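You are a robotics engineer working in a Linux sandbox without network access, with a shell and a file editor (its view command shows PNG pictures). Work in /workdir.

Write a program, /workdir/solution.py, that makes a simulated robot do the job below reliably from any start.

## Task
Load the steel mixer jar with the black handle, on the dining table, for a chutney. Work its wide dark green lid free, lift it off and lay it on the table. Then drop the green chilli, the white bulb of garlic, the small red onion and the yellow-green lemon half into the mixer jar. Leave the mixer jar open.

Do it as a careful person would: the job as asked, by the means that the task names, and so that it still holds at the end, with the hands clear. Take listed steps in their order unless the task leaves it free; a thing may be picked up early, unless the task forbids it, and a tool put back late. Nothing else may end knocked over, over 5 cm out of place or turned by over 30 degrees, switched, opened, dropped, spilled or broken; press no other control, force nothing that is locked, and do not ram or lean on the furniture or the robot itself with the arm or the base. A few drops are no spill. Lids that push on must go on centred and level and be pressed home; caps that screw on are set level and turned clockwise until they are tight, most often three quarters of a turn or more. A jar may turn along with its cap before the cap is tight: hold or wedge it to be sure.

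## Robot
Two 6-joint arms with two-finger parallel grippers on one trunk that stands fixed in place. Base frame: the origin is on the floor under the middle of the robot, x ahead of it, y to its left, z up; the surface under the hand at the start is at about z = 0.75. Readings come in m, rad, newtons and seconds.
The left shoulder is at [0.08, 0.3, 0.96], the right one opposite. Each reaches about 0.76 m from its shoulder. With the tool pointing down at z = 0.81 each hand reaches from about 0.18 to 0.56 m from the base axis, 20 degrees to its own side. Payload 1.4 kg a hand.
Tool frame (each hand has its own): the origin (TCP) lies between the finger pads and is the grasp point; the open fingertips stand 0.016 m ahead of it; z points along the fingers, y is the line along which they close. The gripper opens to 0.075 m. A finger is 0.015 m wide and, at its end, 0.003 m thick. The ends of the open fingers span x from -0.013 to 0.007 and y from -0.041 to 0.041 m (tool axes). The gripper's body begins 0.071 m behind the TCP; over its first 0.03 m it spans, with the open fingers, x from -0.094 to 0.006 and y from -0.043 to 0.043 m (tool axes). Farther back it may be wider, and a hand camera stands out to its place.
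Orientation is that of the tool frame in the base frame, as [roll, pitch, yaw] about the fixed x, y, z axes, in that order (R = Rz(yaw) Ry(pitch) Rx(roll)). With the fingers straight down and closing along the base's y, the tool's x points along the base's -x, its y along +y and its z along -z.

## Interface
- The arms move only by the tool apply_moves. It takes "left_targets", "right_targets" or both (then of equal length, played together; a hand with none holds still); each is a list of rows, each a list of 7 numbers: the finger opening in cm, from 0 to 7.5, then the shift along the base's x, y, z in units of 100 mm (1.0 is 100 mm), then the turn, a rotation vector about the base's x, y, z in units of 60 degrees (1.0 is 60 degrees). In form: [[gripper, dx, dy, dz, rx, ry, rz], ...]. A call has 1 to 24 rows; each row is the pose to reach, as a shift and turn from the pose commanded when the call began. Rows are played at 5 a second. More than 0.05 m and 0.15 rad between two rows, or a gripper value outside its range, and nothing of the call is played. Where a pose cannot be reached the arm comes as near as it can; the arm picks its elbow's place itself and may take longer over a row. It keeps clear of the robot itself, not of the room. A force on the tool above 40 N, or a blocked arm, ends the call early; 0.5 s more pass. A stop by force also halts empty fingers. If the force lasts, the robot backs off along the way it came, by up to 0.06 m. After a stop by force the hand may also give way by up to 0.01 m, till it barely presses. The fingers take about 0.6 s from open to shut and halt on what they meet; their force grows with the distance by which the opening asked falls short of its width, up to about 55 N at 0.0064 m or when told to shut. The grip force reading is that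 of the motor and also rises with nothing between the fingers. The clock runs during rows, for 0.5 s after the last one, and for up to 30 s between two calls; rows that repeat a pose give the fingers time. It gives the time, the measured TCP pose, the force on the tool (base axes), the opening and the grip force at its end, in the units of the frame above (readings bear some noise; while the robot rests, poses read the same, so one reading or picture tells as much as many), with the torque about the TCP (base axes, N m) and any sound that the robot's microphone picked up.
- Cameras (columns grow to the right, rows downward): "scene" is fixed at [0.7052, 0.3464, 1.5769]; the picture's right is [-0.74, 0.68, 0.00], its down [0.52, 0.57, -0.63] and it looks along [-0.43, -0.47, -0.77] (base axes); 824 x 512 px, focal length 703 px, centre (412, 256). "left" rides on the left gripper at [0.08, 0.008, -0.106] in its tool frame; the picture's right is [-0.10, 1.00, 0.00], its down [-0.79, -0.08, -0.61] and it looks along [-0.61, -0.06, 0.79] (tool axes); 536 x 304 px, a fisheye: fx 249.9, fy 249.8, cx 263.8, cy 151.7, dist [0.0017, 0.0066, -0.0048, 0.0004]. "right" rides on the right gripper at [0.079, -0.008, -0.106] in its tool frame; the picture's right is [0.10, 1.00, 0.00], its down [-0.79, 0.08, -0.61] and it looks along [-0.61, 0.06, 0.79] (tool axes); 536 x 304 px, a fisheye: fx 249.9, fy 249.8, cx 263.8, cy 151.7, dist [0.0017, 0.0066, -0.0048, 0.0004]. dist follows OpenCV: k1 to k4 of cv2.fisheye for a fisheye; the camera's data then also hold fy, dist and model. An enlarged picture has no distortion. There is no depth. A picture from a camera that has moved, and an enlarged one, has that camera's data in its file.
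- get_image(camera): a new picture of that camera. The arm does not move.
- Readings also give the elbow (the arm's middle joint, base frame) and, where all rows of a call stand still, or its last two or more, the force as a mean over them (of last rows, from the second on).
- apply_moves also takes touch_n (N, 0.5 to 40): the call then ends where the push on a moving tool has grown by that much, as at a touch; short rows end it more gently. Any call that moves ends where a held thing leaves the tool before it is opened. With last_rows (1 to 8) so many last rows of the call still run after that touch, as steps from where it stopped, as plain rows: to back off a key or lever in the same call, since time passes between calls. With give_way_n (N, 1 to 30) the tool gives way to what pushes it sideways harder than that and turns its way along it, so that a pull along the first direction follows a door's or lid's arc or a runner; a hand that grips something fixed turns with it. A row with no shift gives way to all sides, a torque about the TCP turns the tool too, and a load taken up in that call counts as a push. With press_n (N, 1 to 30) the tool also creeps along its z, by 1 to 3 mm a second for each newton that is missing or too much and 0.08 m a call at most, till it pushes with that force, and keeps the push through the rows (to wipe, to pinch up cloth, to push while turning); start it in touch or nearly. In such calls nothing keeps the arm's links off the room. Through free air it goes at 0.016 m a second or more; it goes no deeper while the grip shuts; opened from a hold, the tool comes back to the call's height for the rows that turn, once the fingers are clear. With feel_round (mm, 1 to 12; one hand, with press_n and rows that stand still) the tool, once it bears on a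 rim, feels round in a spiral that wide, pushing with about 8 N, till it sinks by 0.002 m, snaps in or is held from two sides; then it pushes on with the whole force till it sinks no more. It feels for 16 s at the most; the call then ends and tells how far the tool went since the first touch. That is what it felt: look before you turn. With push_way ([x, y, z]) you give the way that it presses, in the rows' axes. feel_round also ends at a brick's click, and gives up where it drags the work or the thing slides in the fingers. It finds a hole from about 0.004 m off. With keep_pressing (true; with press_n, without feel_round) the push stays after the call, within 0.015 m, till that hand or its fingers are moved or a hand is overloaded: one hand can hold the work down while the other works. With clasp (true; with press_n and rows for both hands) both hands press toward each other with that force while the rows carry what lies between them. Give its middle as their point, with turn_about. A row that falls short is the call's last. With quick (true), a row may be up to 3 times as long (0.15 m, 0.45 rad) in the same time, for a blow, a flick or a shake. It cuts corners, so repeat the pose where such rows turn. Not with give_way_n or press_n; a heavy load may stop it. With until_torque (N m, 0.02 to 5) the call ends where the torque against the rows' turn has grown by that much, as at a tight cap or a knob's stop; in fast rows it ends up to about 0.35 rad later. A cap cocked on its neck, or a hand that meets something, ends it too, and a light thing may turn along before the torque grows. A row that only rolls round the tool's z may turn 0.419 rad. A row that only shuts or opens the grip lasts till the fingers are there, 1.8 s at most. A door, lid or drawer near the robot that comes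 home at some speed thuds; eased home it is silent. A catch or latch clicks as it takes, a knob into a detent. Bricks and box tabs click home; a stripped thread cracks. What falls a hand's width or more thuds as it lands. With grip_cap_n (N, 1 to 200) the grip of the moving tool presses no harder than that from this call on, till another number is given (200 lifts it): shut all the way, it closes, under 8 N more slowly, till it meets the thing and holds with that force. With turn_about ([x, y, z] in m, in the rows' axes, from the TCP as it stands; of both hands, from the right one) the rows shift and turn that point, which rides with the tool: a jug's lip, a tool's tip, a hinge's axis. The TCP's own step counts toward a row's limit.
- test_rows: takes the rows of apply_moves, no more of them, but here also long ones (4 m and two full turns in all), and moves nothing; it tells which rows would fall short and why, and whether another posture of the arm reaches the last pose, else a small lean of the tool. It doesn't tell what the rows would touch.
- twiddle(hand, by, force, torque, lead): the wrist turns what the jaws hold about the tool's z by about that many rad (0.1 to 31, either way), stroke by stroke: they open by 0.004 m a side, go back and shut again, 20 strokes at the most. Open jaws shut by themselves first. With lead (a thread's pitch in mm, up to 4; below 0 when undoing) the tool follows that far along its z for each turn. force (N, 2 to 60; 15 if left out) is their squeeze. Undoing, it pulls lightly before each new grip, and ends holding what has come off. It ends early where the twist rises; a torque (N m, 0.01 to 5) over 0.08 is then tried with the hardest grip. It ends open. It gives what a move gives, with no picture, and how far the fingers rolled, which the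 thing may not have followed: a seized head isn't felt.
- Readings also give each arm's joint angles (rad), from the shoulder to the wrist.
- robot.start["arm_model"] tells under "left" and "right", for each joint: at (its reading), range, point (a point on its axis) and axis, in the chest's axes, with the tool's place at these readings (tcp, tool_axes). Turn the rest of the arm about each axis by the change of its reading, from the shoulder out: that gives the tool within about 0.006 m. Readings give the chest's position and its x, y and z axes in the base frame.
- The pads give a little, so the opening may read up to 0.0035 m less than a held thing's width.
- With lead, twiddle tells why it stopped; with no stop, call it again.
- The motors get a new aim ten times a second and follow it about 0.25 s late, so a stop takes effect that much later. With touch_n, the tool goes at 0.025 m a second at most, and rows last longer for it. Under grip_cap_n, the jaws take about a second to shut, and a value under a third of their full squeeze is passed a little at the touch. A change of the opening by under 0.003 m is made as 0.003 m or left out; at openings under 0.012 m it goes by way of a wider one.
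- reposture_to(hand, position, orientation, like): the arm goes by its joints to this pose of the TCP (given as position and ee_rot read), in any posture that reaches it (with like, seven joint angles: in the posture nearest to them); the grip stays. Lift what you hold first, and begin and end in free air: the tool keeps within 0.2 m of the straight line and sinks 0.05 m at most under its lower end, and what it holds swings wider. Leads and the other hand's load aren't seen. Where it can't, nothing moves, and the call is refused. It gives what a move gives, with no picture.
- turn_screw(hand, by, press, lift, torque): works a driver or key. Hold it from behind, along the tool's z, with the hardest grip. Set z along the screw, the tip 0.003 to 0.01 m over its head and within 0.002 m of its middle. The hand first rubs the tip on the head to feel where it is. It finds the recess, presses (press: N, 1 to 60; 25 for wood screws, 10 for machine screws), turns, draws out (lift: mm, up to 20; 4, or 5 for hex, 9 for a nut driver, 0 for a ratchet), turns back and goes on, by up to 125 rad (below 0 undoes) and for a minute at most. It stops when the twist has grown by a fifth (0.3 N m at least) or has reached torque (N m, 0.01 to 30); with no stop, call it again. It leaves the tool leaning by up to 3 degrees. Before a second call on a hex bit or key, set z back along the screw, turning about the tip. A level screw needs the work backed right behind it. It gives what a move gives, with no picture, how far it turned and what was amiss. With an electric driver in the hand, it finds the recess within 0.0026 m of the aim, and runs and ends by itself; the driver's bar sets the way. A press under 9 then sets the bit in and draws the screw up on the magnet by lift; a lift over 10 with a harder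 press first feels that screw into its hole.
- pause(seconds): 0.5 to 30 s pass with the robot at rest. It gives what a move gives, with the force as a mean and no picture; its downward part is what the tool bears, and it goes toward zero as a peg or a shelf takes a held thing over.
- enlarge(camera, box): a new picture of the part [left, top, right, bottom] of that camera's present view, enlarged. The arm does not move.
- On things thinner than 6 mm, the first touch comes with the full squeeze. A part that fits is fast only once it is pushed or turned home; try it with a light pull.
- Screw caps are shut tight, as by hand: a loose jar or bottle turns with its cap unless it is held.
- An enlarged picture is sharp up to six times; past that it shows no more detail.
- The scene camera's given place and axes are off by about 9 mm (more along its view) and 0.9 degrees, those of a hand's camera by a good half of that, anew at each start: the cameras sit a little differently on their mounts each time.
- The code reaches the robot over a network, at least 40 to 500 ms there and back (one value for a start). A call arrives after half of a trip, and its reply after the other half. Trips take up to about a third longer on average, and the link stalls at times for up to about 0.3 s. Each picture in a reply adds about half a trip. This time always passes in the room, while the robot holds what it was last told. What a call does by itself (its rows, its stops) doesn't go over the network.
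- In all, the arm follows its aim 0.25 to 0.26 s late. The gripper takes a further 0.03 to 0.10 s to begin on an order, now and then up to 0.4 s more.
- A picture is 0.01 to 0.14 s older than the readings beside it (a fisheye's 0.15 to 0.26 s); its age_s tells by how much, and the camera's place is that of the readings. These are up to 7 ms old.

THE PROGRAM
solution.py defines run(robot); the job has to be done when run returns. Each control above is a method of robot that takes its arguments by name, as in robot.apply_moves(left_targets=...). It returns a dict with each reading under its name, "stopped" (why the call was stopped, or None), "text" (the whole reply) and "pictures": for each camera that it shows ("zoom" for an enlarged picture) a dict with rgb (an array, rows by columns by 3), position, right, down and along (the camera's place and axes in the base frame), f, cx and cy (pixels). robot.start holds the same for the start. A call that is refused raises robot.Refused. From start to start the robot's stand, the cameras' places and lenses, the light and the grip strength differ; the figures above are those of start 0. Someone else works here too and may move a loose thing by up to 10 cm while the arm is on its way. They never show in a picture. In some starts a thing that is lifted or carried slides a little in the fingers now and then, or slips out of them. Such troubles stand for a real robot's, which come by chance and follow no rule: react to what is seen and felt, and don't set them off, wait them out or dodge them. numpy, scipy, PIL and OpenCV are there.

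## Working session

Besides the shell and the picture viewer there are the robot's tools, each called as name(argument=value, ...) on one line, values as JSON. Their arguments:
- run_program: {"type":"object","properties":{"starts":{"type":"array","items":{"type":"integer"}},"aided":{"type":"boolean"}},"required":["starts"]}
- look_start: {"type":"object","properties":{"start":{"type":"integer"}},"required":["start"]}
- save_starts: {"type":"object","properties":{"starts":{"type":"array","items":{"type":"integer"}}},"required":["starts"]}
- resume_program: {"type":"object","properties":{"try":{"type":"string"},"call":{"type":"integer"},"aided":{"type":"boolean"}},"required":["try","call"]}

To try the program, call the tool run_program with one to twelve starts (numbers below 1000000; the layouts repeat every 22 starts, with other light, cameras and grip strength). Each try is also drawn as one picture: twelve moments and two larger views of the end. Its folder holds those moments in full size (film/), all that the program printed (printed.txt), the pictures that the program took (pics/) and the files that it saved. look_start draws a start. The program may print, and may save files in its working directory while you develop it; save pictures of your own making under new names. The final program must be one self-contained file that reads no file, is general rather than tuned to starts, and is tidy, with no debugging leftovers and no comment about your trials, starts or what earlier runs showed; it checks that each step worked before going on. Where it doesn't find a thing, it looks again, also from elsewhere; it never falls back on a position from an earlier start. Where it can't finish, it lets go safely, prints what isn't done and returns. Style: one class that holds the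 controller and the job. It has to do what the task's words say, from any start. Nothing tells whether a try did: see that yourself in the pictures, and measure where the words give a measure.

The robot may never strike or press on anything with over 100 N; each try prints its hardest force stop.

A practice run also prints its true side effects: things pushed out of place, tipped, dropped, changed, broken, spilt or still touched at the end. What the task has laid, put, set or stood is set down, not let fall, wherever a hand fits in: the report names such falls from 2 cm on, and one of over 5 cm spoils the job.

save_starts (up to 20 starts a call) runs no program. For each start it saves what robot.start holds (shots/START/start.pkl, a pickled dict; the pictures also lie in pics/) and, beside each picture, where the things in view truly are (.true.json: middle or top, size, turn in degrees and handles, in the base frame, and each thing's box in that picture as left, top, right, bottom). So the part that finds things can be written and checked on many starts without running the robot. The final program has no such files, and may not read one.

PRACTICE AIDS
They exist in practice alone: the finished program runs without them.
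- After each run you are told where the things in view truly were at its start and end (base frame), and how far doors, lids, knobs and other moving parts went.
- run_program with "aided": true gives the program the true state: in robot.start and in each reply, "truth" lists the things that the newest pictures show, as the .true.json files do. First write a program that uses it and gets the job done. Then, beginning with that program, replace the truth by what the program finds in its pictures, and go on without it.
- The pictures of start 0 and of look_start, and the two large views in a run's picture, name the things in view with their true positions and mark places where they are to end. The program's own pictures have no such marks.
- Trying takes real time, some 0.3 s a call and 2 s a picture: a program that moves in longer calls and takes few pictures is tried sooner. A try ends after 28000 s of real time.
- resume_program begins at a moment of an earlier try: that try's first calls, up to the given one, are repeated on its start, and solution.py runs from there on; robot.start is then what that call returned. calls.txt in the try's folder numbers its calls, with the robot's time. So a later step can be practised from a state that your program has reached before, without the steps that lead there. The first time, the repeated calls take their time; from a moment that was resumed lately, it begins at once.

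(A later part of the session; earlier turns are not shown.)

```bash
cd /workdir && sed -n 420,740p solution.py
```

```text
        """
        total = shown_total = weight_total = 0.0
        for image, points, tangents, radius, weight in edges:
            normal = np.cross(points - view.origin, tangents)
            normal /= np.linalg.norm(normal, axis=-1, keepdims=True) + 1e-9
            inner, inner_shown = self.sample(view, image, points + (radius - gap) * normal)
            outer, outer_shown = self.sample(view, image, points + (radius + gap) * normal)
            shown = inner_shown & outer_shown
            total += weight * (np.clip(inner - outer, -0.3, 1.0) * shown).mean(axis=-1)
            shown_total += weight * shown.mean(axis=-1)
            weight_total += weight
        return total / (0.7 * shown_total + 0.3 * weight_total), shown_total / weight_total

    def fit(self, view, model, starts, spread, gap=0.007):
        """The pose near one of the starts at which a model's edges suit the picture best, and its contrast."""
        starts, spread = np.array(starts, float), np.array(spread, float)
        starts = starts[np.argsort(-self.contrast(view, model(starts), gap)[0])]
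        best, best_score = starts[0], -1.0
        for _ in range(6):
            start = starts[0]
            mean, shape = start, np.diag(spread ** 2)
            for width in np.geomspace(gap, 0.0012, 14):
                tries = self.random.multivariate_normal(mean, shape, 160)
                score = self.contrast(view, model(tries), width)[0]
                score -= 0.004 * (((tries - start) / spread) ** 2).sum(axis=1)
                elite = tries[np.argsort(-score)[:24]]
                shape = 0.35 * shape + 0.65 * (elite - mean).T @ (elite - mean) / len(elite)
                mean = elite.mean(axis=0)
            score = self.contrast(view, model(mean[None]), 0.002)[0][0]
            if score > best_score:
                best, best_score = mean, score
            starts = starts[np.argsort(np.linalg.norm((starts - start) / spread, axis=1) < 2, kind="stable")]
        return best, best_score

    @staticmethod
    def arc(view, middle, radius, height, near, count=14):
        """The half of a level circle that faces the camera, or the other half: offsets and tangents."""
        toward = view.origin[:2] - middle[:, :2].mean(axis=0)
        half = np.arccos(min(radius / np.linalg.norm(toward), 0.7))
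        angles = np.linspace(-half, half, count) if near else np.linspace(half, 2 * np.pi - half, count)
        angles = angles + np.arctan2(toward[1], toward[0])
        outward = np.column_stack([np.cos(angles), np.sin(angles), np.zeros(count)])
        return radius * outward + height * UP, np.cross(UP, outward)

    @staticmethod
    def placed(poses, offsets):
        """Offsets carried to poses whose first five numbers are a place and a small lean."""
        lean = np.column_stack([poses[:, 3:5], np.zeros(len(poses))])
        return poses[:, None, :3] + offsets + np.cross(lean[:, None], offsets)

    def calibrate(self, view):
        """Correct a hand camera's place by the outline of its open fingers."""
        dark = -np.log(cv2.GaussianBlur(view.rgb[..., 0], (0, 0), 0.8).astype(np.float32) + 8) * 1.5
        bare = SimpleNamespace(**{**vars(view), "usable": np.ones_like(view.usable)})
        lines = [self.finger_outline(view.camera, side)[::side][1:-2][::side] for side in (-1, 1)]
        shares = np.array([0.15, 0.5, 0.85])[:, None, None]
        points = np.vstack([(line[:-1] + shares * np.diff(line, axis=0)).reshape(-1, 3) for line in lines])
        tangents = np.vstack([np.tile(-np.diff(line, axis=0), (3, 1)) for line in lines])
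        shift, score = self.fit(bare, lambda tries: [(dark, points - tries[:, None], tangents, 0.0, 1.0)],
                                self.random.normal(0, 0.006, (600, 3)), [0.003] * 3, gap=0.003)
        if score > 0.7:
            self.mount[view.camera] = self.pose(view.camera)[1].T @ shift

    def lid_patch(self, view):
        """The pixels within the outline of the largest patch of the lid's colour."""
        spots = self.on_level(view, view.rays, TABLE + RIM_HIGH / 2)
        region = view.usable & (abs(spots[..., 0] - 0.5) < 0.45) & (abs(spots[..., 1]) < 0.6)
        teal = ((self.likeness(view, "lid") > 0.5) & region).astype(np.uint8)
        outlines = cv2.findContours(teal, cv2.RETR_EXTERNAL, cv2.CHAIN_APPROX_SIMPLE)[0]
        outline = max(outlines, key=cv2.contourArea, default=None)
        patch = np.zeros_like(teal)
        if outline is not None and cv2.contourArea(outline) > 250:
            cv2.drawContours(patch, [outline], 0, 1, -1)
        return patch

    def find_lid(self, view, height):
        """The middle of the lid's upper edge, which is expected at about this height; None if not seen."""
        patch = self.lid_patch(view) > 0
        if not patch.any():
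            return None
        teal = np.clip(self.likeness(view, "lid"), 0, 1).astype(np.float32)
        guess = self.on_level(view, view.rays[patch].mean(axis=0), height)
        shade = -1.5 * view.light
        stem = np.outer(np.linspace(KNOB_LOW + 0.002, KNOB_HIGH - 0.006, 5), UP)

        def model(poses):
            near, near_way = self.arc(view, poses, LID_RADIUS, -LID_SKIRT, True)
            far, far_way = self.arc(view, poses, LID_RADIUS, 0.0, False, 22)
            base, base_way = self.arc(view, poses, KNOB_RADIUS, KNOB_LOW, True, 6)
            return [(teal, self.placed(poses, near), near_way, 0.0, 1.0),
                    (teal, self.placed(poses, far), far_way, 0.0, 1.5),
                    (shade, self.placed(poses, base), base_way, 0.0, 0.2),
                    (shade, self.placed(poses, stem), UP, KNOB_RADIUS, 0.2),
                    (shade, self.placed(poses, stem), -UP, KNOB_RADIUS, 0.2)]

        hand = view.camera in HANDS
        starts = [*guess, 0, 0] + self.random.normal(0, 1, (800, 5)) * [0.025, 0.025, 0.008 * hand, 0, 0]
        spread = [0.006, 0.006, 0.005, 0.05, 0.05] if hand else [0.006, 0.006, 0.001, 0.01, 0.01]
        pose, score = self.fit(view, model, starts, spread)
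        return SimpleNamespace(place=pose[:3], score=score) if score > 0.42 else None

    def foot_edges(self, view, poses):
        post = np.outer(np.linspace(FOOT_LOW + 0.004, FOOT_HIGH - 0.004, 4), UP)
        upper, upper_way = self.arc(view, poses, FOOT_RADIUS, FOOT_HIGH, True)
        lower, lower_way = self.arc(view, poses, FOOT_RADIUS, FOOT_LOW, True)
        return [(view.black, self.placed(poses, upper), -upper_way, 0.0, 1.0),
                (view.black, self.placed(poses, lower), lower_way, 0.0, 0.5),
                (view.black, self.placed(poses, post), UP, FOOT_RADIUS, 0.4),
                (view.black, self.placed(poses, post), -UP, FOOT_RADIUS, 0.4)]

    def handle_edges(self, view, poses):
        tube = np.array([(HANDLE_OUT, z) for z in np.linspace(HANDLE_LOW + 0.004, HANDLE_HIGH - 0.025, 10)]
                        + [(HANDLE_OUT - 0.006, HANDLE_HIGH - 0.007), (HANDLE_OUT - 0.02, HANDLE_HIGH)])
        points = self.placed(poses, tube[:, :1] * self.toward(poses[:, 5])[:, None] + tube[:, 1:] * UP)
        way, end = np.gradient(points, axis=1), points[:, :1] - 0.004 * UP
        return [(view.black, points, way, HANDLE_RADIUS, 0.8), (view.black, points, -way, HANDLE_RADIUS, 0.8),
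                (view.black, end, np.cross(end - view.origin, UP), 0.002, 0.2)]

    def find_jar(self, view, guess, heading=None):
        """The jar's footprint near a guess, the heading of its handle and where that is gripped; None if not seen."""
        starts = [*guess[:2], TABLE, 0, 0, heading or 0] + self.random.normal(0, 1, (4000, 6)) * [
            0.012, 0.012, 0.008, 0, 0, 3.0 if heading is None else 0.15]
        pose, score = self.fit(view, lambda poses: self.foot_edges(view, poses) + self.handle_edges(view, poses),
                               starts, [0.007, 0.007, 0.006, 0.04, 0.04, 0.1])
        sides = [self.contrast(view, [edge], 0.002)[0][0] for edge in self.handle_edges(view, pose[None])[:2]]
        if score < 0.45 or min(sides) < 0.3:
            return None
        grip = self.placed(pose[None], HANDLE_OUT * self.toward(pose[5]) + HANDLE_GRIP * UP)[0, 0]
        return SimpleNamespace(foot=pose[:3], heading=self.wrapped(pose[5]), grip=grip)

    def find_mouth(self, view, guess, wide=False):
        """The middle of the open jar's rim, sought near a guess or wide around it; None if not seen."""
        steel = (np.clip(self.likeness(view, "steel"), 0, 1) + 0.4 * view.light).astype(np.float32)

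        def model(poses):
            arcs = [self.arc(view, poses, RIM_RADIUS, 0.0, near, 24) for near in (True, False)]
            return [(steel, self.placed(poses, offsets), tangents, 0.0, 1.0) for offsets, tangents in arcs]

        for doubt, needed in ((0.05, 0.65),) if wide else ((0.006, 0.7), (0.015, 0.65)):
            starts = [*guess, 0, 0] + self.random.normal(0, 1, (4000, 5)) * [doubt, doubt, 0.008, 0, 0]
            pose, score = self.fit(view, model, starts, [0.006, 0.006, 0.005, 0.04, 0.04])
            if score > needed:
                return pose[:3]
        return None

    def map_table(self, views):
        """Let views vote on which cells are bare wood; note the tabletop's outline and the space round each cell."""
        votes = np.zeros(GRID.shape[:2])
        for view in views:
            wood = (abs(view.red + view.blue) < 0.075) & (view.red + 0.21 * view.light > -0.09) & (view.light > -0.7)
            values, shown = self.sample(view, wood.astype(np.float32), GRID)
            for height in np.linspace(0, LID_HIGH + KNOB_HIGH, 8):
                passing = self.on_level(view, GRID - view.origin, TABLE + height)
                shown &= self.span(passing, self.jar.foot) > FOOT_RADIUS + 0.2 * height
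            votes += shown * (values - 0.45)
        bare = cv2.medianBlur((votes > 0).astype(np.uint8), 3)
        self.spare = CELL * cv2.distanceTransform(np.pad(bare, 1), cv2.DIST_L2, 5)[1:-1, 1:-1]
        labels = cv2.connectedComponents((self.spare > 0.025).astype(np.uint8))[1]
        broad = labels == np.bincount(labels[labels > 0], minlength=1).argmax()
        self.tabletop = cv2.convexHull(GRID[broad][:, :2].astype(np.float32))

    def on_tabletop(self, place):
        return self.tabletop is None or cv2.pointPolygonTest(self.tabletop, place[:2].tolist(), True) > -0.01

    # ------------------------------------------------------------------ finding the food

    @staticmethod
    def likeness(view, name):
        """How much each pixel has a thing's colour, from about 0 on the wood to about 1 on the thing."""
        red, blue = view.red, view.blue
        if name == "chilli":
            return np.minimum(-red / 0.6, -(red + blue) / 0.7) * (blue < 0.05) * (red - 0.6 * blue < -0.02)
        if name == "garlic":
            pale = np.minimum(-red / 0.3, 1.2) - 5 * np.clip(red + blue, -0.09, 0.2)
            return pale * (red > -0.5) * (blue > -0.1) * (red + blue > -0.3)
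        if name == "onion":
            return np.minimum((red + blue) / 0.3, (blue + 0.05) / 0.12)
        if name == "lemon":
            return np.minimum(-(red + blue) / 1.0, -red / 0.2) * (red > -0.56)
        if name == "steel":
            return np.minimum(1.5 * blue - 2.3 * red, 1) - 2 * np.maximum(abs(1.5 * red + 2.3 * blue) - 0.25, 0)
        return np.minimum(-red - 0.38, blue - 0.25 * red + 0.05) / 0.3

    def find_food(self, view, name):
        """Places on the table where a view shows this food, the most convincing first."""
        food = FOODS[name]
        level = view.table + food.middle
        spots = self.on_level(view, view.rays, level)
        region = view.usable & (abs(spots[..., 0] - 0.43) < 0.3) & (abs(spots[..., 1]) < 0.55)
        teal = cv2.erode((self.likeness(view, "lid") > 0.7).astype(np.uint8), np.ones((3, 3), np.uint8))
        region &= cv2.dilate(teal | self.lid_patch(view), np.ones((9, 9), np.uint8)) == 0
        if self.jar and view.origin[2] > TABLE + RIM_HIGH:
            region &= self.span(self.on_level(view, view.rays, TABLE + RIM_HIGH), self.jar.foot) > RIM_RADIUS + 0.015
        likeness = self.likeness(view, name).astype(np.float32)
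        pixel_angle = np.linalg.norm(np.cross(np.gradient(view.rays, axis=0), np.gradient(view.rays, axis=1)), axis=2)
        ring = np.ones((5, 5), np.uint8)
        found = []
        for threshold in np.arange(0.25, 1.3, 0.1):
            mask = ((likeness > threshold) & region).astype(np.uint8)
            if name != "chilli":
                mask = cv2.morphologyEx(mask, cv2.MORPH_OPEN, np.ones((3, 3), np.uint8))
            for outline in cv2.findContours(mask, cv2.RETR_EXTERNAL, cv2.CHAIN_APPROX_SIMPLE)[0]:
                if not 15 < cv2.contourArea(outline) < 12000:
                    continue
                left, top, wide, high = cv2.boundingRect(outline)
                box = np.s_[max(top - 4, 0):top + high + 4, max(left - 4, 0):left + wide + 4]
                blob = np.zeros(mask.shape, np.uint8)
                blob = cv2.drawContours(blob, [outline], 0, 1, -1)[box]
                around = cv2.dilate(blob, ring) > blob
                edge = blob > cv2.erode(blob, ring)
                step = np.median(likeness[box][edge]) - np.percentile(likeness[box][around], 60)
                whole = region[box][around].mean() * (min(left, top) > 0)
                rays, weights = view.rays[box][blob > 0], pixel_angle[box][blob > 0]
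                sighting = self.measure(view, name, rays, weights)
                sighting.score *= np.clip(step / 0.35, 0, 2) * whole ** 3
                sighting.score *= 1 if self.on_tabletop(sighting.place) else 0.25
                if name == "garlic":
                    # It is brighter than anything else that is pale, except in the shade of a hand close by.
                    dimmest = np.interp(sighting.distance, (0.2, 0.35), (-0.8, 0.15))
                    sighting.score *= np.clip((np.median(view.light[box][blob > 0]) - dimmest) / 0.2, 0, 1)
                if sighting.score > 0.2:
                    found.append(sighting)
        best = []
        for sighting in sorted(found, key=lambda s: -s.score):
            if all(np.linalg.norm(sighting.place - other.place) > 0.03 for other in best):
                best.append(sighting)
        return best

    def measure(self, view, name, rays, weights):
        """Place and heading of a blob, scored by how well its size and shape suit this food."""
        food = FOODS[name]
        sight = np.average(rays, axis=0, weights=weights)
        sight /= np.linalg.norm(sight)
        place = self.on_level(view, sight, view.table + food.middle)
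        distance = np.linalg.norm(place - view.origin)
        radius = distance * np.sqrt(weights.sum() / np.pi)
        if name == "chilli":
            spots = self.on_level(view, rays, view.table + food.middle)[:, :2]
            along = np.linalg.eigh(np.cov(spots.T))[1][:, 1]
            low, high = np.percentile((spots - place[:2]) @ along, [1, 99])
            misfits = [np.log((high - low) / 0.06) / 0.3, np.log(radius / 0.013) / 0.3]
            heading = np.arctan2(along[1], along[0])
        else:
            spread = distance * 2 * np.sqrt(np.linalg.eigvalsh(np.cov(rays.T, aweights=weights))[2])
            misfits = [np.log(radius / food.radius) / 0.2, np.log(spread / radius) / 0.25]
            heading = None
        score = np.exp(-0.5 * np.sum(np.square(misfits)))
        return SimpleNamespace(place=place, heading=heading, score=score, distance=distance, camera=view.camera)


    # ------------------------------------------------------------------ looking around

    def lookouts(self, hands=HANDS):
        """Views of the table: from the scene camera, then from hands that go where they see much of it."""
        free = [hand for hand in HANDS if self.held[hand] != "handle"]
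        for hand in free:
            self.park(hand)
        yield self.look("scene")
        for hand in (hand for hand in hands if hand in free):
            side = HANDS[hand]
            for x, y, z, heading, tilt in ((0.28, 0.16, 0.97, 0.35, 0.0), (0.42, 0.19, 0.99, 0.2, 0.35)):
                self.travel(hand, np.array([x, side * y, z]), self.leaning(-side * heading, tilt))
                yield self.look(hand)
            self.park(hand)

    def least_tilt(self, hand, position, least=0.35):
        """The tool axes nearest to upright, but leaning outward, with which a hand reaches a position."""
        turns = self.leaning(self.bearing(hand, position), np.linspace(least, 1.05, 15))
        return turns[np.argmax(self.reach(hand, position, turns).clip(max=0.15))]

    def face_jar(self, hand, tilt):
        """A view of the whole jar and the table around it."""
        position = self.jar.foot * LEVEL + 0.97 * UP - 0.14 * self.toward(self.bearing(hand, self.jar.foot))
        self.park(OTHER[hand])
        self.travel(hand, position, self.least_tilt(hand, position, tilt))
        return self.look(hand)

    def survey(self):
        """Note the closed jar, the bare parts of the table and the food."""
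        views = [self.look(hand, self.robot.start["pictures"][hand]) for hand in HANDS]
        for view in self.lookouts(["right"]):
            views.append(view)
            self.note_closed_jar(view)
        views += self.search_handle()
        self.map_table(views)
        for name in FOODS:
            sightings = [sighting for view in views for sighting in self.find_food(view, name)]
            groups = [[other for other in sightings if self.span(other.place, one.place) < 0.06] for one in sightings]
            group = max(groups, key=lambda group: sum(one.score for one in group), default=None)
            if group:
                self.food[name] = max(group, key=lambda one: one.score + (one.camera == "scene"))

    def note_closed_jar(self, view):
        lid = self.find_lid(view, TABLE + LID_HIGH)
        if lid:
            self.lid = lid.place
            self.jar = SimpleNamespace(foot=lid.place * LEVEL + TABLE * UP, heading=None)
        return lid

    def search_handle(self):
        """Find the closed jar with the heading of its handle, and give the views that it took."""
        if not any(self.note_closed_jar(view) for view in self.lookouts()):
            raise self.Setback("the mixer jar is nowhere to be seen")
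        views = []
        for camera in (*HANDS, "scene"):
            views.append(self.face_jar(camera, self.random.uniform(0.5, 0.7)) if camera in HANDS else self.look(camera))
            self.note_closed_jar(views[-1])
            jar = self.find_jar(views[-1], self.jar.foot)
            if jar:
                self.jar = jar
                return views
        raise self.Setback("the jar's handle is nowhere to be seen")

    def search_lid(self):
        """Find the lid anew, be it on the jar or on the table."""
        self.lid = None
        for view in self.lookouts():
            lids = [self.find_lid(view, TABLE + height) for height in (LID_HIGH, LID_DEPTH)]
            on_jar = lids[0] and self.span(lids[0].place, self.jar.foot) < RIM_RADIUS
            lid = max(filter(None, lids[0 if on_jar else 1:]), key=lambda lid: lid.score, default=None)
            if lid:
```

```bash
cd /workdir && sed -n 740,1050p solution.py
```

```text
            if lid:
                self.lid = lid.place
                return
        raise self.Setback("the lid is nowhere to be seen")

    def search_mouth(self):
        """Find the open jar anew."""
        for view in self.lookouts():
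            mouth = self.find_mouth(view, self.jar.foot * LEVEL + (TABLE + RIM_HIGH) * UP, wide=True)
            if mouth is not None:
                self.jar.foot = self.on_level(view, mouth - view.origin, TABLE + RIM_HIGH) - RIM_HIGH * UP
                return

    def spot_food(self, view, name):
        """Note a food if a view shows it plainly, at a place where a close look has not failed before."""
        needed = 0.6 if name in self.done else 0.35
        for sighting in self.find_food(view, name):
            if sighting.score > needed and all(self.span(sighting.place, decoy) > 0.03 for decoy in self.decoys):
                self.food[name] = sighting
                return True
        return False

    def locate_handle(self, hand):
        jar = self.find_jar(self.look(hand), self.jar.foot, self.jar.heading)
        if not jar:
            self.jar.heading = None
            raise self.Setback("the jar's handle is not where it was")
        self.jar, self.lid = jar, jar.foot + LID_HIGH * UP
        return jar.grip

    def locate_knob(self, hand):
        lid = self.find_lid(self.look(hand), self.lid[2])
        self.lid = lid and lid.place
        if not lid:
            raise self.Setback("the lid is not where it was")
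        return lid.place + KNOB_HIGH * UP

    def locate_food(self, hand, name):
        last = self.food.pop(name)
        sighting = max(self.find_food(self.look(hand), name), default=None,
                       key=lambda one: one.score - 5 * self.span(one.place, last.place))
        if not sighting or sighting.score < 2 * self.span(sighting.place, last.place):
            if not self.way_out[hand]:
                self.decoys.append(last.place)
            raise self.Setback(f"the {name} is not where it was")
        self.food[name] = sighting
        if sighting.heading is not None and abs(self.wrapped(sighting.heading - last.heading, np.pi)) > 0.3:
            raise self.Setback(f"the {name} does not lie as it did")
        return sighting.place

    def locate_mouth(self, hand):
        self.check_hold(hand)
        mouth = self.find_mouth(self.look(hand), self.jar.foot + RIM_HIGH * UP)
        if mouth is None:
            self.search_mouth()
            raise self.Setback("the jar's mouth is not where it was")
        self.jar.foot = mouth - RIM_HIGH * UP
        return mouth

    # ------------------------------------------------------------------ opening the jar

    def hold_jar(self):
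        """Grip the jar's handle, square to it, with the hand that has the most room there."""
        if self.jar.heading is None:
            self.search_handle()
        swerves, tilts = (grid.ravel() for grid in np.meshgrid(np.linspace(-0.9, 0.9, 19), (0.75, 0.85)))
        ways = self.toward(self.jar.heading + np.pi + swerves)
        turns = self.leaning(self.jar.heading + np.pi + swerves, tilts)
        opening = GRIPS["handle"].opening
        costs = {hand: 5 * abs(swerves) - tilts + sum(
            self.drawback(hand, self.jar.grip + offset, turns, opening, "handle", 0.02)
            for offset in (0 * ways, 0.04 * UP - 0.11 * ways)) for hand in HANDS}
        hand = min(HANDS, key=lambda hand: costs[hand].min())
        way, turn = ways[costs[hand].argmin()], turns[costs[hand].argmin()]
        self.park(OTHER[hand])
        self.opening[hand] = opening
        offsets = [0.04 * UP - 0.11 * way, -0.045 * way, 0.003 * way]
        self.close_in(hand, self.jar.grip, turn, offsets, lambda: self.locate_handle(hand), 0.004)
        self.grip(hand, "handle")
        return hand

    def take_knob(self, hand):
        way, turn = self.toward(self.bearing(hand, self.lid)), self.least_tilt(hand, self.lid + 0.04 * UP, KNOB_TILT)
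        self.opening[hand] = GRIPS["lid"].opening
        offsets = [0.05 * UP - 0.08 * way, 0.022 * UP - 0.04 * way, -0.002 * UP - 0.005 * way]
        self.close_in(hand, self.lid + KNOB_HIGH * UP, turn, offsets, lambda: self.locate_knob(hand), 0.004)
        self.grip(hand, "lid")

    def work_lid_free(self, holder, lifter):
        """Draw the knob up and the handle down in small steps, keeping the jar in its place, till the lid gives.

        The soft arm pulls by being sent well above the knob; its wrist tilts up along with that to stay in reach.
        """
        rest = self.gripped_at
        way = self.toward(self.bearing(lifter, rest[lifter][0]))
        drift = dict.fromkeys(HANDS, np.zeros(3))
        strain = dict.fromkeys(HANDS, np.zeros(6))
        for _ in range(30):
            rise = 0.01 if drift[lifter][2] < 0.018 else 0.004
            press = np.clip(0.004 + 0.7 * drift[holder][2], 0, 0.012)
            steps = {lifter: np.append(rise * UP - 0.6 * drift[lifter] * LEVEL, 2.3 * rise * np.cross(way, UP)),
                     holder: np.append(-press * UP - 0.6 * drift[holder] * LEVEL, np.zeros(3))}
            strain = {hand: strain[hand] + steps[hand] for hand in HANDS}
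            stopped = self.play({hand: [steps[hand]] for hand in HANDS})
            drift = {hand: self.pose(hand)[0] - rest[hand][0] for hand in HANDS}
            free = "pop" in str(self.readings["heard"]) or drift[lifter][2] - drift[holder][2] > 0.065
            if free or stopped or not all(map(self.holds, HANDS)):
                break
        free = free and all(map(self.holds, HANDS))
        if not stopped:
            shares = np.linspace(0, 1, 5 if free else 9)[1:]
            self.play({hand: np.outer(shares, -strain[hand]) for hand in ([holder] if free else HANDS)})
        if not free and self.holds(lifter):
            self.follow(lifter, [rest[lifter]])
        if not free or not self.holds(lifter):
            self.release(lifter)
        if self.holds(holder):
            self.go(holder, *rest[holder])
        if not self.holds(lifter):
            raise self.Setback("the lid did not come away in the hand")
        self.way_out[lifter] = (rest[lifter][0] + 0.05 * UP - 0.025 * way, rest[lifter][1])

    def free_spot(self, hand):
        """A bare spot on the table, with space to spare for the lid, that a hand gets to with ease."""
        wide = self.spare > 0.5 * self.spare.max()
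        spots, spare = GRID[wide], self.spare[wide] - LID_RADIUS
        turns = self.leaning(self.bearing(hand, spots), KNOB_TILT)
        cost = ((0.05 - spare).clip(0) / 0.01) ** 2 + ((self.span(spots, self.jar.foot) - 0.15).clip(0) / 0.04) ** 2
        cost += sum(self.drawback(hand, spots + height * UP, turns, self.width(hand), gap=0.04)
                    for height in (0.04, 0.12))
        return spots[np.argmin(cost)]

    def set_down(self, hand):
        """Lay what a hand holds on a bare spot of the table, and tell where."""
        self.withdraw(hand)
        spot = self.free_spot(hand)
        turn = self.leaning(self.bearing(hand, spot), KNOB_TILT)
        self.travel(hand, spot + 0.06 * UP, turn)
        self.check_hold(hand)
        self.way_out[hand] = (spot + 0.09 * UP - 0.08 * turn[:, 2] * LEVEL, turn)
        self.touch_down(hand, 2.0, 0.08)
        self.release(hand)
        self.withdraw(hand)
        return spot

    def remove_lid(self):
        """Take the lid off, steadying the jar by its handle, and lay it on the table."""
        if "lid" not in self.held.values():
            if self.lid is None:
                self.search_lid()
            self.jar_open = self.lid[2] < TABLE + RIM_HIGH / 2
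            if self.jar_open:
                self.let_go_of_jar()
                self.take_knob("left" if self.lid[1] > 0 else "right")
            else:
                holder = self.hand_with("handle") or self.hold_jar()
                self.take_knob(OTHER[holder])
                self.work_lid_free(holder, OTHER[holder])
                self.jar_open = True
        lifter, self.lid = self.hand_with("lid"), None
        self.lid = self.set_down(lifter) + LID_DEPTH * UP
        self.locate_knob(lifter)

    def let_go_of_jar(self):
        hand = self.hand_with("handle")
        if hand:
            self.release(hand)
            self.withdraw(hand)
            self.jar = self.find_jar(self.look(hand), self.jar.foot, self.jar.heading) or self.jar

    # ------------------------------------------------------------------ loading the jar

    def plan_grasp(self, name):
        """The hand and tool axes that take a food with the most room; setbacks make the choice vary."""
        place, heading = self.food[name].place, self.food[name].heading
        options = []
        for hand, side in HANDS.items():
            bearing = self.bearing(hand, place)
            skews = np.zeros(19) if heading is None else np.tile([-0.3, 0, 0.3], 2)
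            headings = bearing + np.linspace(-1.8, 1.8, 19) if heading is None else heading + np.repeat([0, np.pi], 3)
            for tilt in (0.0, 0.15, 0.35, 0.55):
                turns = self.leaning(headings + skews, tilt)
                cost = sum(self.drawback(hand, place - back * turns[..., 2], turns, GRIPS[name].opening, name, 0.025)
                           for back in (TIP - FOODS[name].middle, 0.06, 0.13))
                cost += 0.3 * abs(self.wrapped(headings - bearing)) + 5 * abs(skews) + 2 * tilt - 3 * side * place[1]
                cost += 0.3 * self.setbacks * self.random.random(len(cost))
                options.append((cost.min(), hand, turns[cost.argmin()]))
        return min(options, key=lambda option: option[0])[1:]

    def pick(self, name):
        """Set the fingertips on the table either side of a food, grip it and lift it."""
        hand, turn = self.plan_grasp(name)
        along = turn[:, 2]
        offset = -(TIP + FOODS[name].middle / along[2]) * along
        self.park(OTHER[hand])
        self.opening[hand] = GRIPS[name].opening
        creep = CREEP * self.toward(self.bearing(hand, self.food[name].place))
        offsets = [-0.13 * along, -0.075 * along - creep, offset + 0.018 * UP - creep]
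        self.close_in(hand, self.food[name].place, turn, offsets, lambda: self.locate_food(hand, name), 0.006)
        for last in (False, False, True):
            aim = self.pose(hand)[0]
            self.touch_down(hand, 3.5, 0.05)
            position, axes = self.pose(hand)
            level = (position + axes @ [0.005, 0, TIP])[2]
            if level > TABLE + 0.018:
                raise self.Setback(f"the fingers did not get down to the table beside the {name}")
            self.table[hand] = level
            miss = (self.locate_food(hand, name) + offset - position) * LEVEL
            if last or np.linalg.norm(miss @ axes / [0.008, 0.01, 0.008]) < 1:
                break
            self.follow(hand, [(aim + 0.025 * UP, turn)])
            self.go(hand, aim + miss, turn)
        self.grip(hand, name)
        self.done.discard(name)
        self.decoys.clear()
        del self.food[name]
        self.way_out[hand] = (self.pose(hand)[0] - 0.08 * along, turn)
        self.withdraw(hand)
        self.check_hold(hand)

    def drop(self, hand):
        """Let a food go in the jar's mouth."""
        mouth = self.jar.foot + RIM_HIGH * UP
        way, turn = self.toward(self.bearing(hand, mouth)), self.least_tilt(hand, mouth + 0.05 * UP)
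        offsets = [0.065 * UP - 0.05 * way, 0.01 * UP]
        self.close_in(hand, mouth, turn, offsets, lambda: self.locate_mouth(hand), 0.012)
        self.check_hold(hand)
        self.release(hand)
        self.withdraw(hand)

    def load(self, name):
        """Bring a food into the jar, and see that it has not ended up beside it."""
        if not self.hand_with(name):
            if name not in self.food and not any(self.spot_food(view, name) for view in self.lookouts()):
                self.decoys.clear()
                if name in self.done:
                    return
                raise self.Setback(f"the {name} is nowhere to be seen")
            self.pick(name)
        hand = self.hand_with(name)
        try:
            self.drop(hand)
        except self.Setback:
            # What slipped out over the mouth counts as loaded, unless the next try finds it on the table.
            if not self.holds(hand) and self.span(self.pose(hand)[0], self.jar.foot) < 0.08:
                self.done.add(name)
            raise
        self.done.add(name)
        if self.spot_food(self.face_jar(hand, 0.35), name):
            raise self.Setback(f"the {name} seems to lie beside the jar")

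    # ------------------------------------------------------------------ the job

    def hand_with(self, thing):
        return next((hand for hand in HANDS if self.held[hand] == thing), None)

    def attempt(self, step, *arguments, tries=10):
        """Try a step till it works; after a setback, hands that hold nothing open and back away."""
        for self.setbacks in range(tries):
            try:
                for hand in HANDS:
                    if self.held[hand] and not self.holds(hand):
                        self.release(hand)
                    if not self.held[hand]:
                        self.withdraw(hand)
                step(*arguments)
                return True
            except (self.Setback, self.robot.Refused) as setback:
                print(f"Setback: {setback}.")
        return False

    def clear_hands(self):
        """Set down whatever is still held, and take both hands out of the way."""
        for hand in HANDS:
            if self.held[hand] not in (None, "handle"):
                self.set_down(hand)
        self.let_go_of_jar()
        for hand in HANDS:
            self.park(hand)

    def check_table(self):
        """Look over the whole table for food that is still outside the jar."""
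        for view in self.lookouts():
            for name in self.done & set(FOODS) - set(self.food):
                self.spot_food(view, name)

    def load_all(self):
        """Load every food that is not in the jar yet, or has been seen outside it since."""
        for name in FOODS:
            if (name not in self.done or name in self.food) and not self.attempt(self.load, name):
                self.attempt(self.clear_hands)

    def run(self):
        if self.attempt(self.survey) and self.attempt(self.remove_lid):
            self.done.add("lid")
        self.attempt(self.clear_hands if "lid" not in self.done else self.let_go_of_jar)
        if self.jar_open:
            self.load_all()
            self.attempt(self.check_table)
            self.load_all()
        if not self.attempt(self.clear_hands):
            print("Not done: the hands are not clear.")
        for name in ("lid", *FOODS):
            if name not in self.done or name in self.food:
                print(f"Not done: the {name} is not {'laid on the table' if name == 'lid' else 'in the jar'}.")
        if len(self.done - set(self.food)) > len(FOODS):
            print("Done: the lid lies on the table and all four ingredients are in the open jar.")


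def run(robot):
    ChutneyLoader(robot).run()
```

```bash
cd /workdir && grep -nE "open\(|truth|pickle|imwrite|imread|\.save|np\.load|CAP" solution.py; for d in runs/023_start1*; do echo "== $d $(cmp -s $d/solution.py solution.py && echo same)"; cat $d/printed.txt; done
```

```text
== runs/023_start101 same
Setback: the target is not where it was.
Setback: the target is not where it was.
Done: the lid lies on the table and all four ingredients are in the open jar.
== runs/023_start102 same
Done: the lid lies on the table and all four ingredients are in the open jar.
== runs/023_start103 same
Setback: the target is not where it was.
Setback: the right hand was stopped: stopped in row 5 (right hand): the held thing left the tool; the commanded pose is now the measured one.
Setback: the right hand has no hold of the lemon.
Done: the lid lies on the table and all four ingredients are in the open jar.
== runs/023_start104 same
Done: the lid lies on the table and all four ingredients are in the open jar.
== runs/023_start105 same
Setback: the target is not where it was.
Setback: the target is not where it was.
Setback: the chilli is not where it was.
Done: the lid lies on the table and all four ingredients are in the open jar.
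== runs/023_start106 same
Setback: the lid did not come away in the hand.
Setback: the target is not where it was.
Done: the lid lies on the table and all four ingredients are in the open jar.
== runs/023_start107 same
Setback: the target is not where it was.
Setback: the right hand was stopped: stopped in row 5 (right hand): the held thing left the tool; the commanded pose is now the measured one.
Setback: the right hand has no hold of the lemon.
Done: the lid lies on the table and all four ingredients are in the open jar.
== runs/023_start108 same
Setback: the target is not where it was.
Done: the lid lies on the table and all four ingredients are in the open jar.
== runs/023_start109 same
Setback: the target is not where it was.
Setback: the right hand was stopped: stopped in row 3 (right hand): the held thing left the tool; the commanded pose is now the measured one.
Done: the lid lies on the table and all four ingredients are in the open jar.
== runs/023_start110 same
Setback: the target is not where it was.
Setback: the target is not where it was.
Done: the lid lies on the table and all four ingredients are in the open jar.
== runs/023_start111 same
Setback: the target is not where it was.
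Setback: the target is not where it was.
Setback: the garlic is not where it was.
Setback: the target is not where it was.
Setback: the target is not where it was.
Setback: the target is not where it was.
Setback: the right hand was stopped: stopped in row 4 (right hand): the held thing left the tool; the commanded pose is now the measured one.
Setback: the target is not where it was.
Done: the lid lies on the table and all four ingredients are in the open jar.
== runs/023_start112 same
Setback: the target is not where it was.
Setback: the right hand was stopped: stopped in row 5 (right hand): the held thing left the tool; the commanded pose is now the measured one.
Done: the lid lies on the table and all four ingredients are in the open jar.
```

```bash
cd /workdir && for s in 103 107; do d=runs/023_start$s; echo "=== $d"; ls $d; ls $d/pics | grep png | tail -32 | tr '\n' ' '; echo; grep -n -i "left the tool" $d/calls.txt | cut -c1-300; wc -l $d/calls.txt; tail -75 $d/calls.txt | cut -c1-150; done
```

```text
=== runs/023_start103
calls.txt
film
film.png
pics
printed.txt
solution.py
096_left.png 100_right.png 102_right.png 105_right.png 109_right.png 114_right.png 117_right.png 122_right.png 124_right.png 128_right.png 130_right.png 133_right.png 138_right.png 141_right.png 146_right.png 148_right.png 151_right.png 154_right.png 157_right.png 165_scene.png 167_right.png 170_right.png 172_right.png 176_right.png 180_right.png 184_right.png 188_right.png 190_scene.png 192_left.png 194_left.png 197_right.png 199_right.png 
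171 runs/023_start103/calls.txt
97 141.6 s get_image
98 143.2 s apply_moves
99 144.8 s apply_moves
100 146.6 s apply_moves
101 146.7 s get_image
102 148.9 s apply_moves
103 149.0 s get_image
104 150.7 s apply_moves
105 151.8 s apply_moves
106 151.9 s get_image
107 153.6 s apply_moves
108 153.8 s get_image
109 156.1 s apply_moves
110 158.4 s apply_moves
111 158.5 s get_image
112 161.9 s apply_moves
113 163.5 s apply_moves
114 166.5 s apply_moves
115 166.7 s get_image
116 168.6 s apply_moves
117 169.7 s apply_moves
118 169.8 s get_image
119 171.3 s apply_moves
120 173.0 s apply_moves
121 174.7 s apply_moves
122 174.8 s get_image
123 177.4 s apply_moves
124 177.5 s get_image
125 179.0 s apply_moves
126 180.1 s apply_moves
127 180.2 s get_image
128 181.7 s apply_moves
129 181.9 s get_image
130 184.2 s apply_moves
131 186.4 s apply_moves
132 186.6 s get_image
133 191.3 s apply_moves
134 193.3 s apply_moves
135 196.5 s apply_moves
136 197.9 s apply_moves
137 201.7 s apply_moves
138 201.8 s get_image
139 204.3 s apply_moves
140 204.5 s get_image
141 206.0 s apply_moves
142 207.1 s apply_moves
143 207.2 s get_image
144 208.7 s apply_moves
145 208.9 s get_image
146 211.2 s apply_moves
147 213.4 s apply_moves
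148 213.6 s get_image
149 217.9 s apply_moves
150 219.5 s apply_moves
151 222.8 s apply_moves
152 222.9 s get_image
153 224.8 s apply_moves
154 226.0 s apply_moves
155 226.1 s get_image
156 227.6 s apply_moves
157 229.2 s apply_moves
158 231.0 s apply_moves
159 231.1 s get_image
160 234.4 s apply_moves
161 234.5 s get_image
162 237.1 s apply_moves
163 237.2 s get_image
164 239.4 s apply_moves
165 239.5 s get_image
166 242.1 s apply_moves
167 244.2 s apply_moves
168 244.3 s get_image
169 246.5 s apply_moves
170 246.6 s get_image
171 249.2 s apply_moves
=== runs/023_start107
calls.txt
film
film.png
pics
printed.txt
solution.py
090_left.png 094_right.png 097_right.png 100_right.png 103_right.png 108_right.png 111_right.png 115_right.png 118_right.png 120_right.png 123_right.png 127_right.png 132_right.png 135_right.png 139_right.png 142_right.png 144_right.png 146_right.png 149_right.png 157_scene.png 159_right.png 162_right.png 165_right.png 169_right.png 174_right.png 176_right.png 180_right.png 182_scene.png 184_left.png 186_left.png 189_right.png 192_right.png 
165 runs/023_start107/calls.txt
91 127.4 s apply_moves
92 127.5 s get_image
93 129.0 s apply_moves
94 130.6 s apply_moves
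95 132.3 s apply_moves
96 132.4 s get_image
97 134.5 s apply_moves
98 134.6 s get_image
99 136.3 s apply_moves
100 136.4 s get_image
101 138.1 s apply_moves
102 139.1 s apply_moves
103 139.2 s get_image
104 141.4 s apply_moves
105 143.6 s apply_moves
106 143.7 s get_image
107 146.6 s apply_moves
108 148.4 s apply_moves
109 151.4 s apply_moves
110 151.5 s get_image
111 153.3 s apply_moves
112 154.3 s apply_moves
113 154.4 s get_image
114 155.9 s apply_moves
115 157.5 s apply_moves
116 159.2 s apply_moves
117 159.3 s get_image
118 161.8 s apply_moves
119 161.8 s get_image
120 163.5 s apply_moves
121 163.6 s get_image
122 165.1 s apply_moves
123 165.2 s get_image
124 167.5 s apply_moves
125 169.7 s apply_moves
126 169.8 s get_image
127 174.0 s apply_moves
128 176.3 s apply_moves
129 179.6 s apply_moves
130 181.0 s apply_moves
131 184.5 s apply_moves
132 184.6 s get_image
133 186.9 s apply_moves
134 186.9 s get_image
135 188.4 s apply_moves
136 189.4 s apply_moves
137 189.5 s get_image
138 191.0 s apply_moves
139 192.0 s apply_moves
140 192.1 s get_image
141 194.4 s apply_moves
142 196.6 s apply_moves
143 196.7 s get_image
144 200.9 s apply_moves
145 202.5 s apply_moves
146 205.7 s apply_moves
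147 205.8 s get_image
148 207.6 s apply_moves
149 207.7 s get_image
150 209.2 s apply_moves
151 210.8 s apply_moves
152 212.5 s apply_moves
153 212.6 s get_image
154 215.6 s apply_moves
155 215.7 s get_image
156 218.3 s apply_moves
157 218.4 s get_image
158 220.5 s apply_moves
159 220.6 s get_image
160 223.1 s apply_moves
161 225.3 s apply_moves
162 225.4 s get_image
163 227.6 s apply_moves
164 227.7 s get_image
165 230.2 s apply_moves
```

```bash
cd /workdir && python - <<'E'
from PIL import Image, ImageDraw
rows = {103: ['130_right','133_right','138_right','141_right','146_right','151_right','154_right','157_right','165_scene','167_right','170_right','172_right','176_right','180_right','184_right','190_scene'],
        107: ['132_right','135_right','139_right','142_right','144_right','146_right','149_right','157_scene','159_right','162_right','165_right','169_right','174_right','176_right','180_right','182_scene']}
for s, names in rows.items():
    sheet = Image.new('RGB', (4*480, 4*280))
    for i, n in enumerate(names):
        im = Image.open(f'runs/023_start{s}/pics/{n}.png').convert('RGB').resize((480, 280))
        ImageDraw.Draw(im).text((4, 4), n, fill=(255, 255, 0))
        sheet.paste(im, (480*(i % 4), 280*(i//4)))
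    sheet.save(f'dev/slip_{s}.png')
E
```

```text
(no output)
```

View /workdir/dev/slip_103.png

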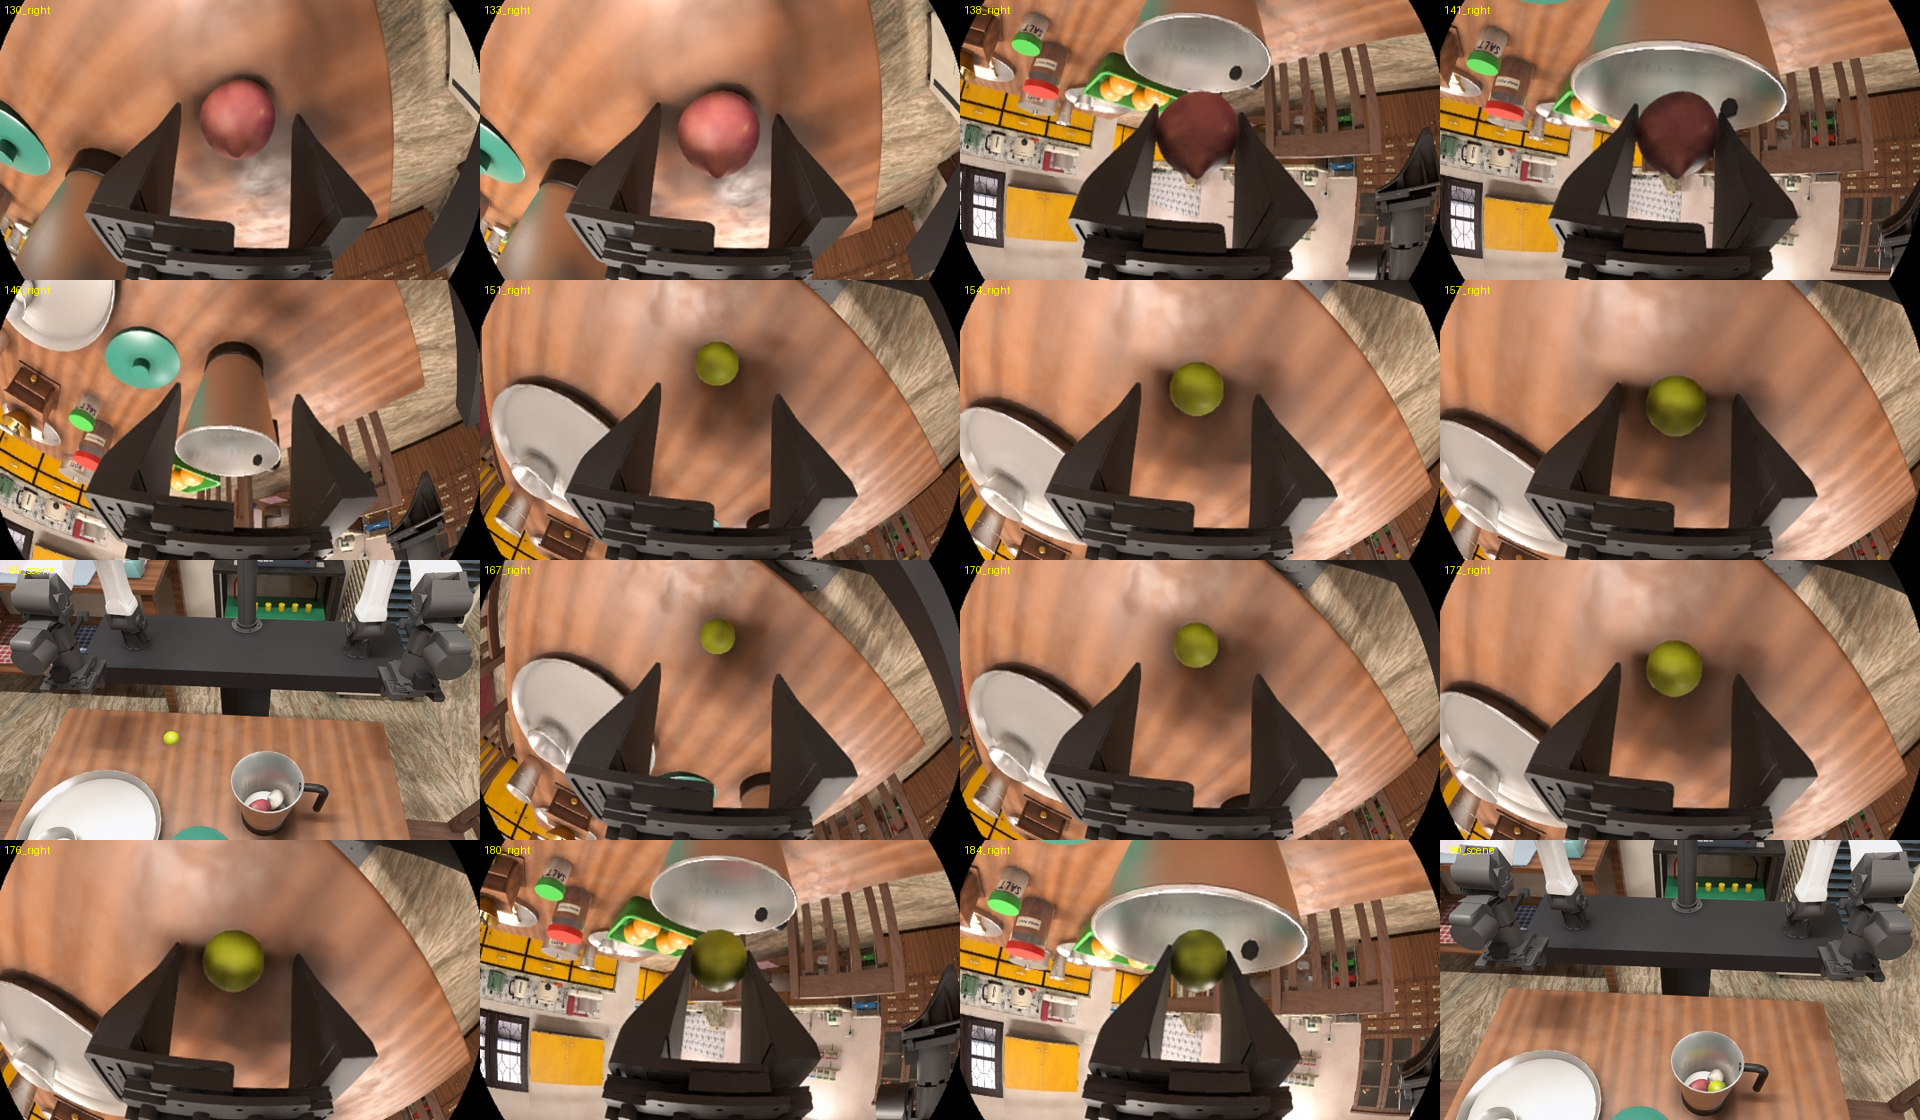

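View /workdir/dev/slip_107.png

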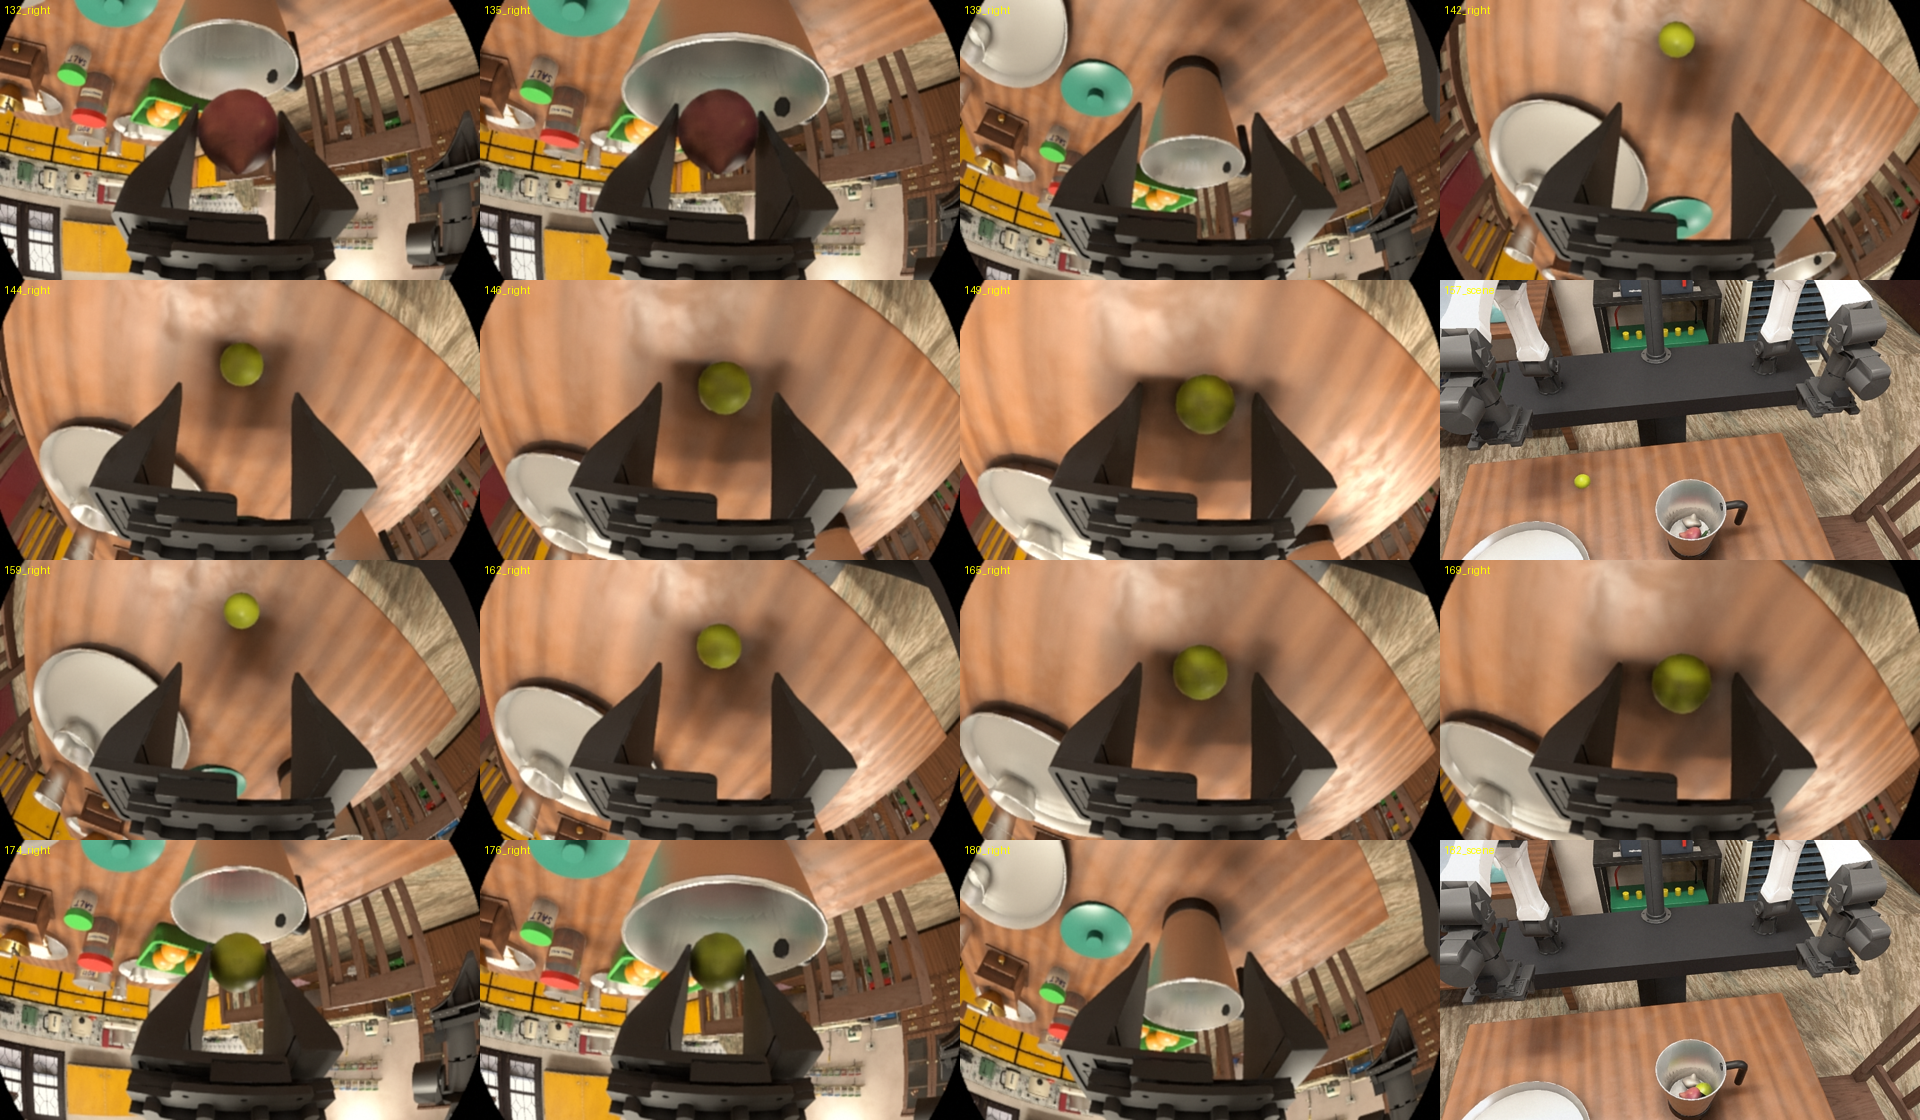

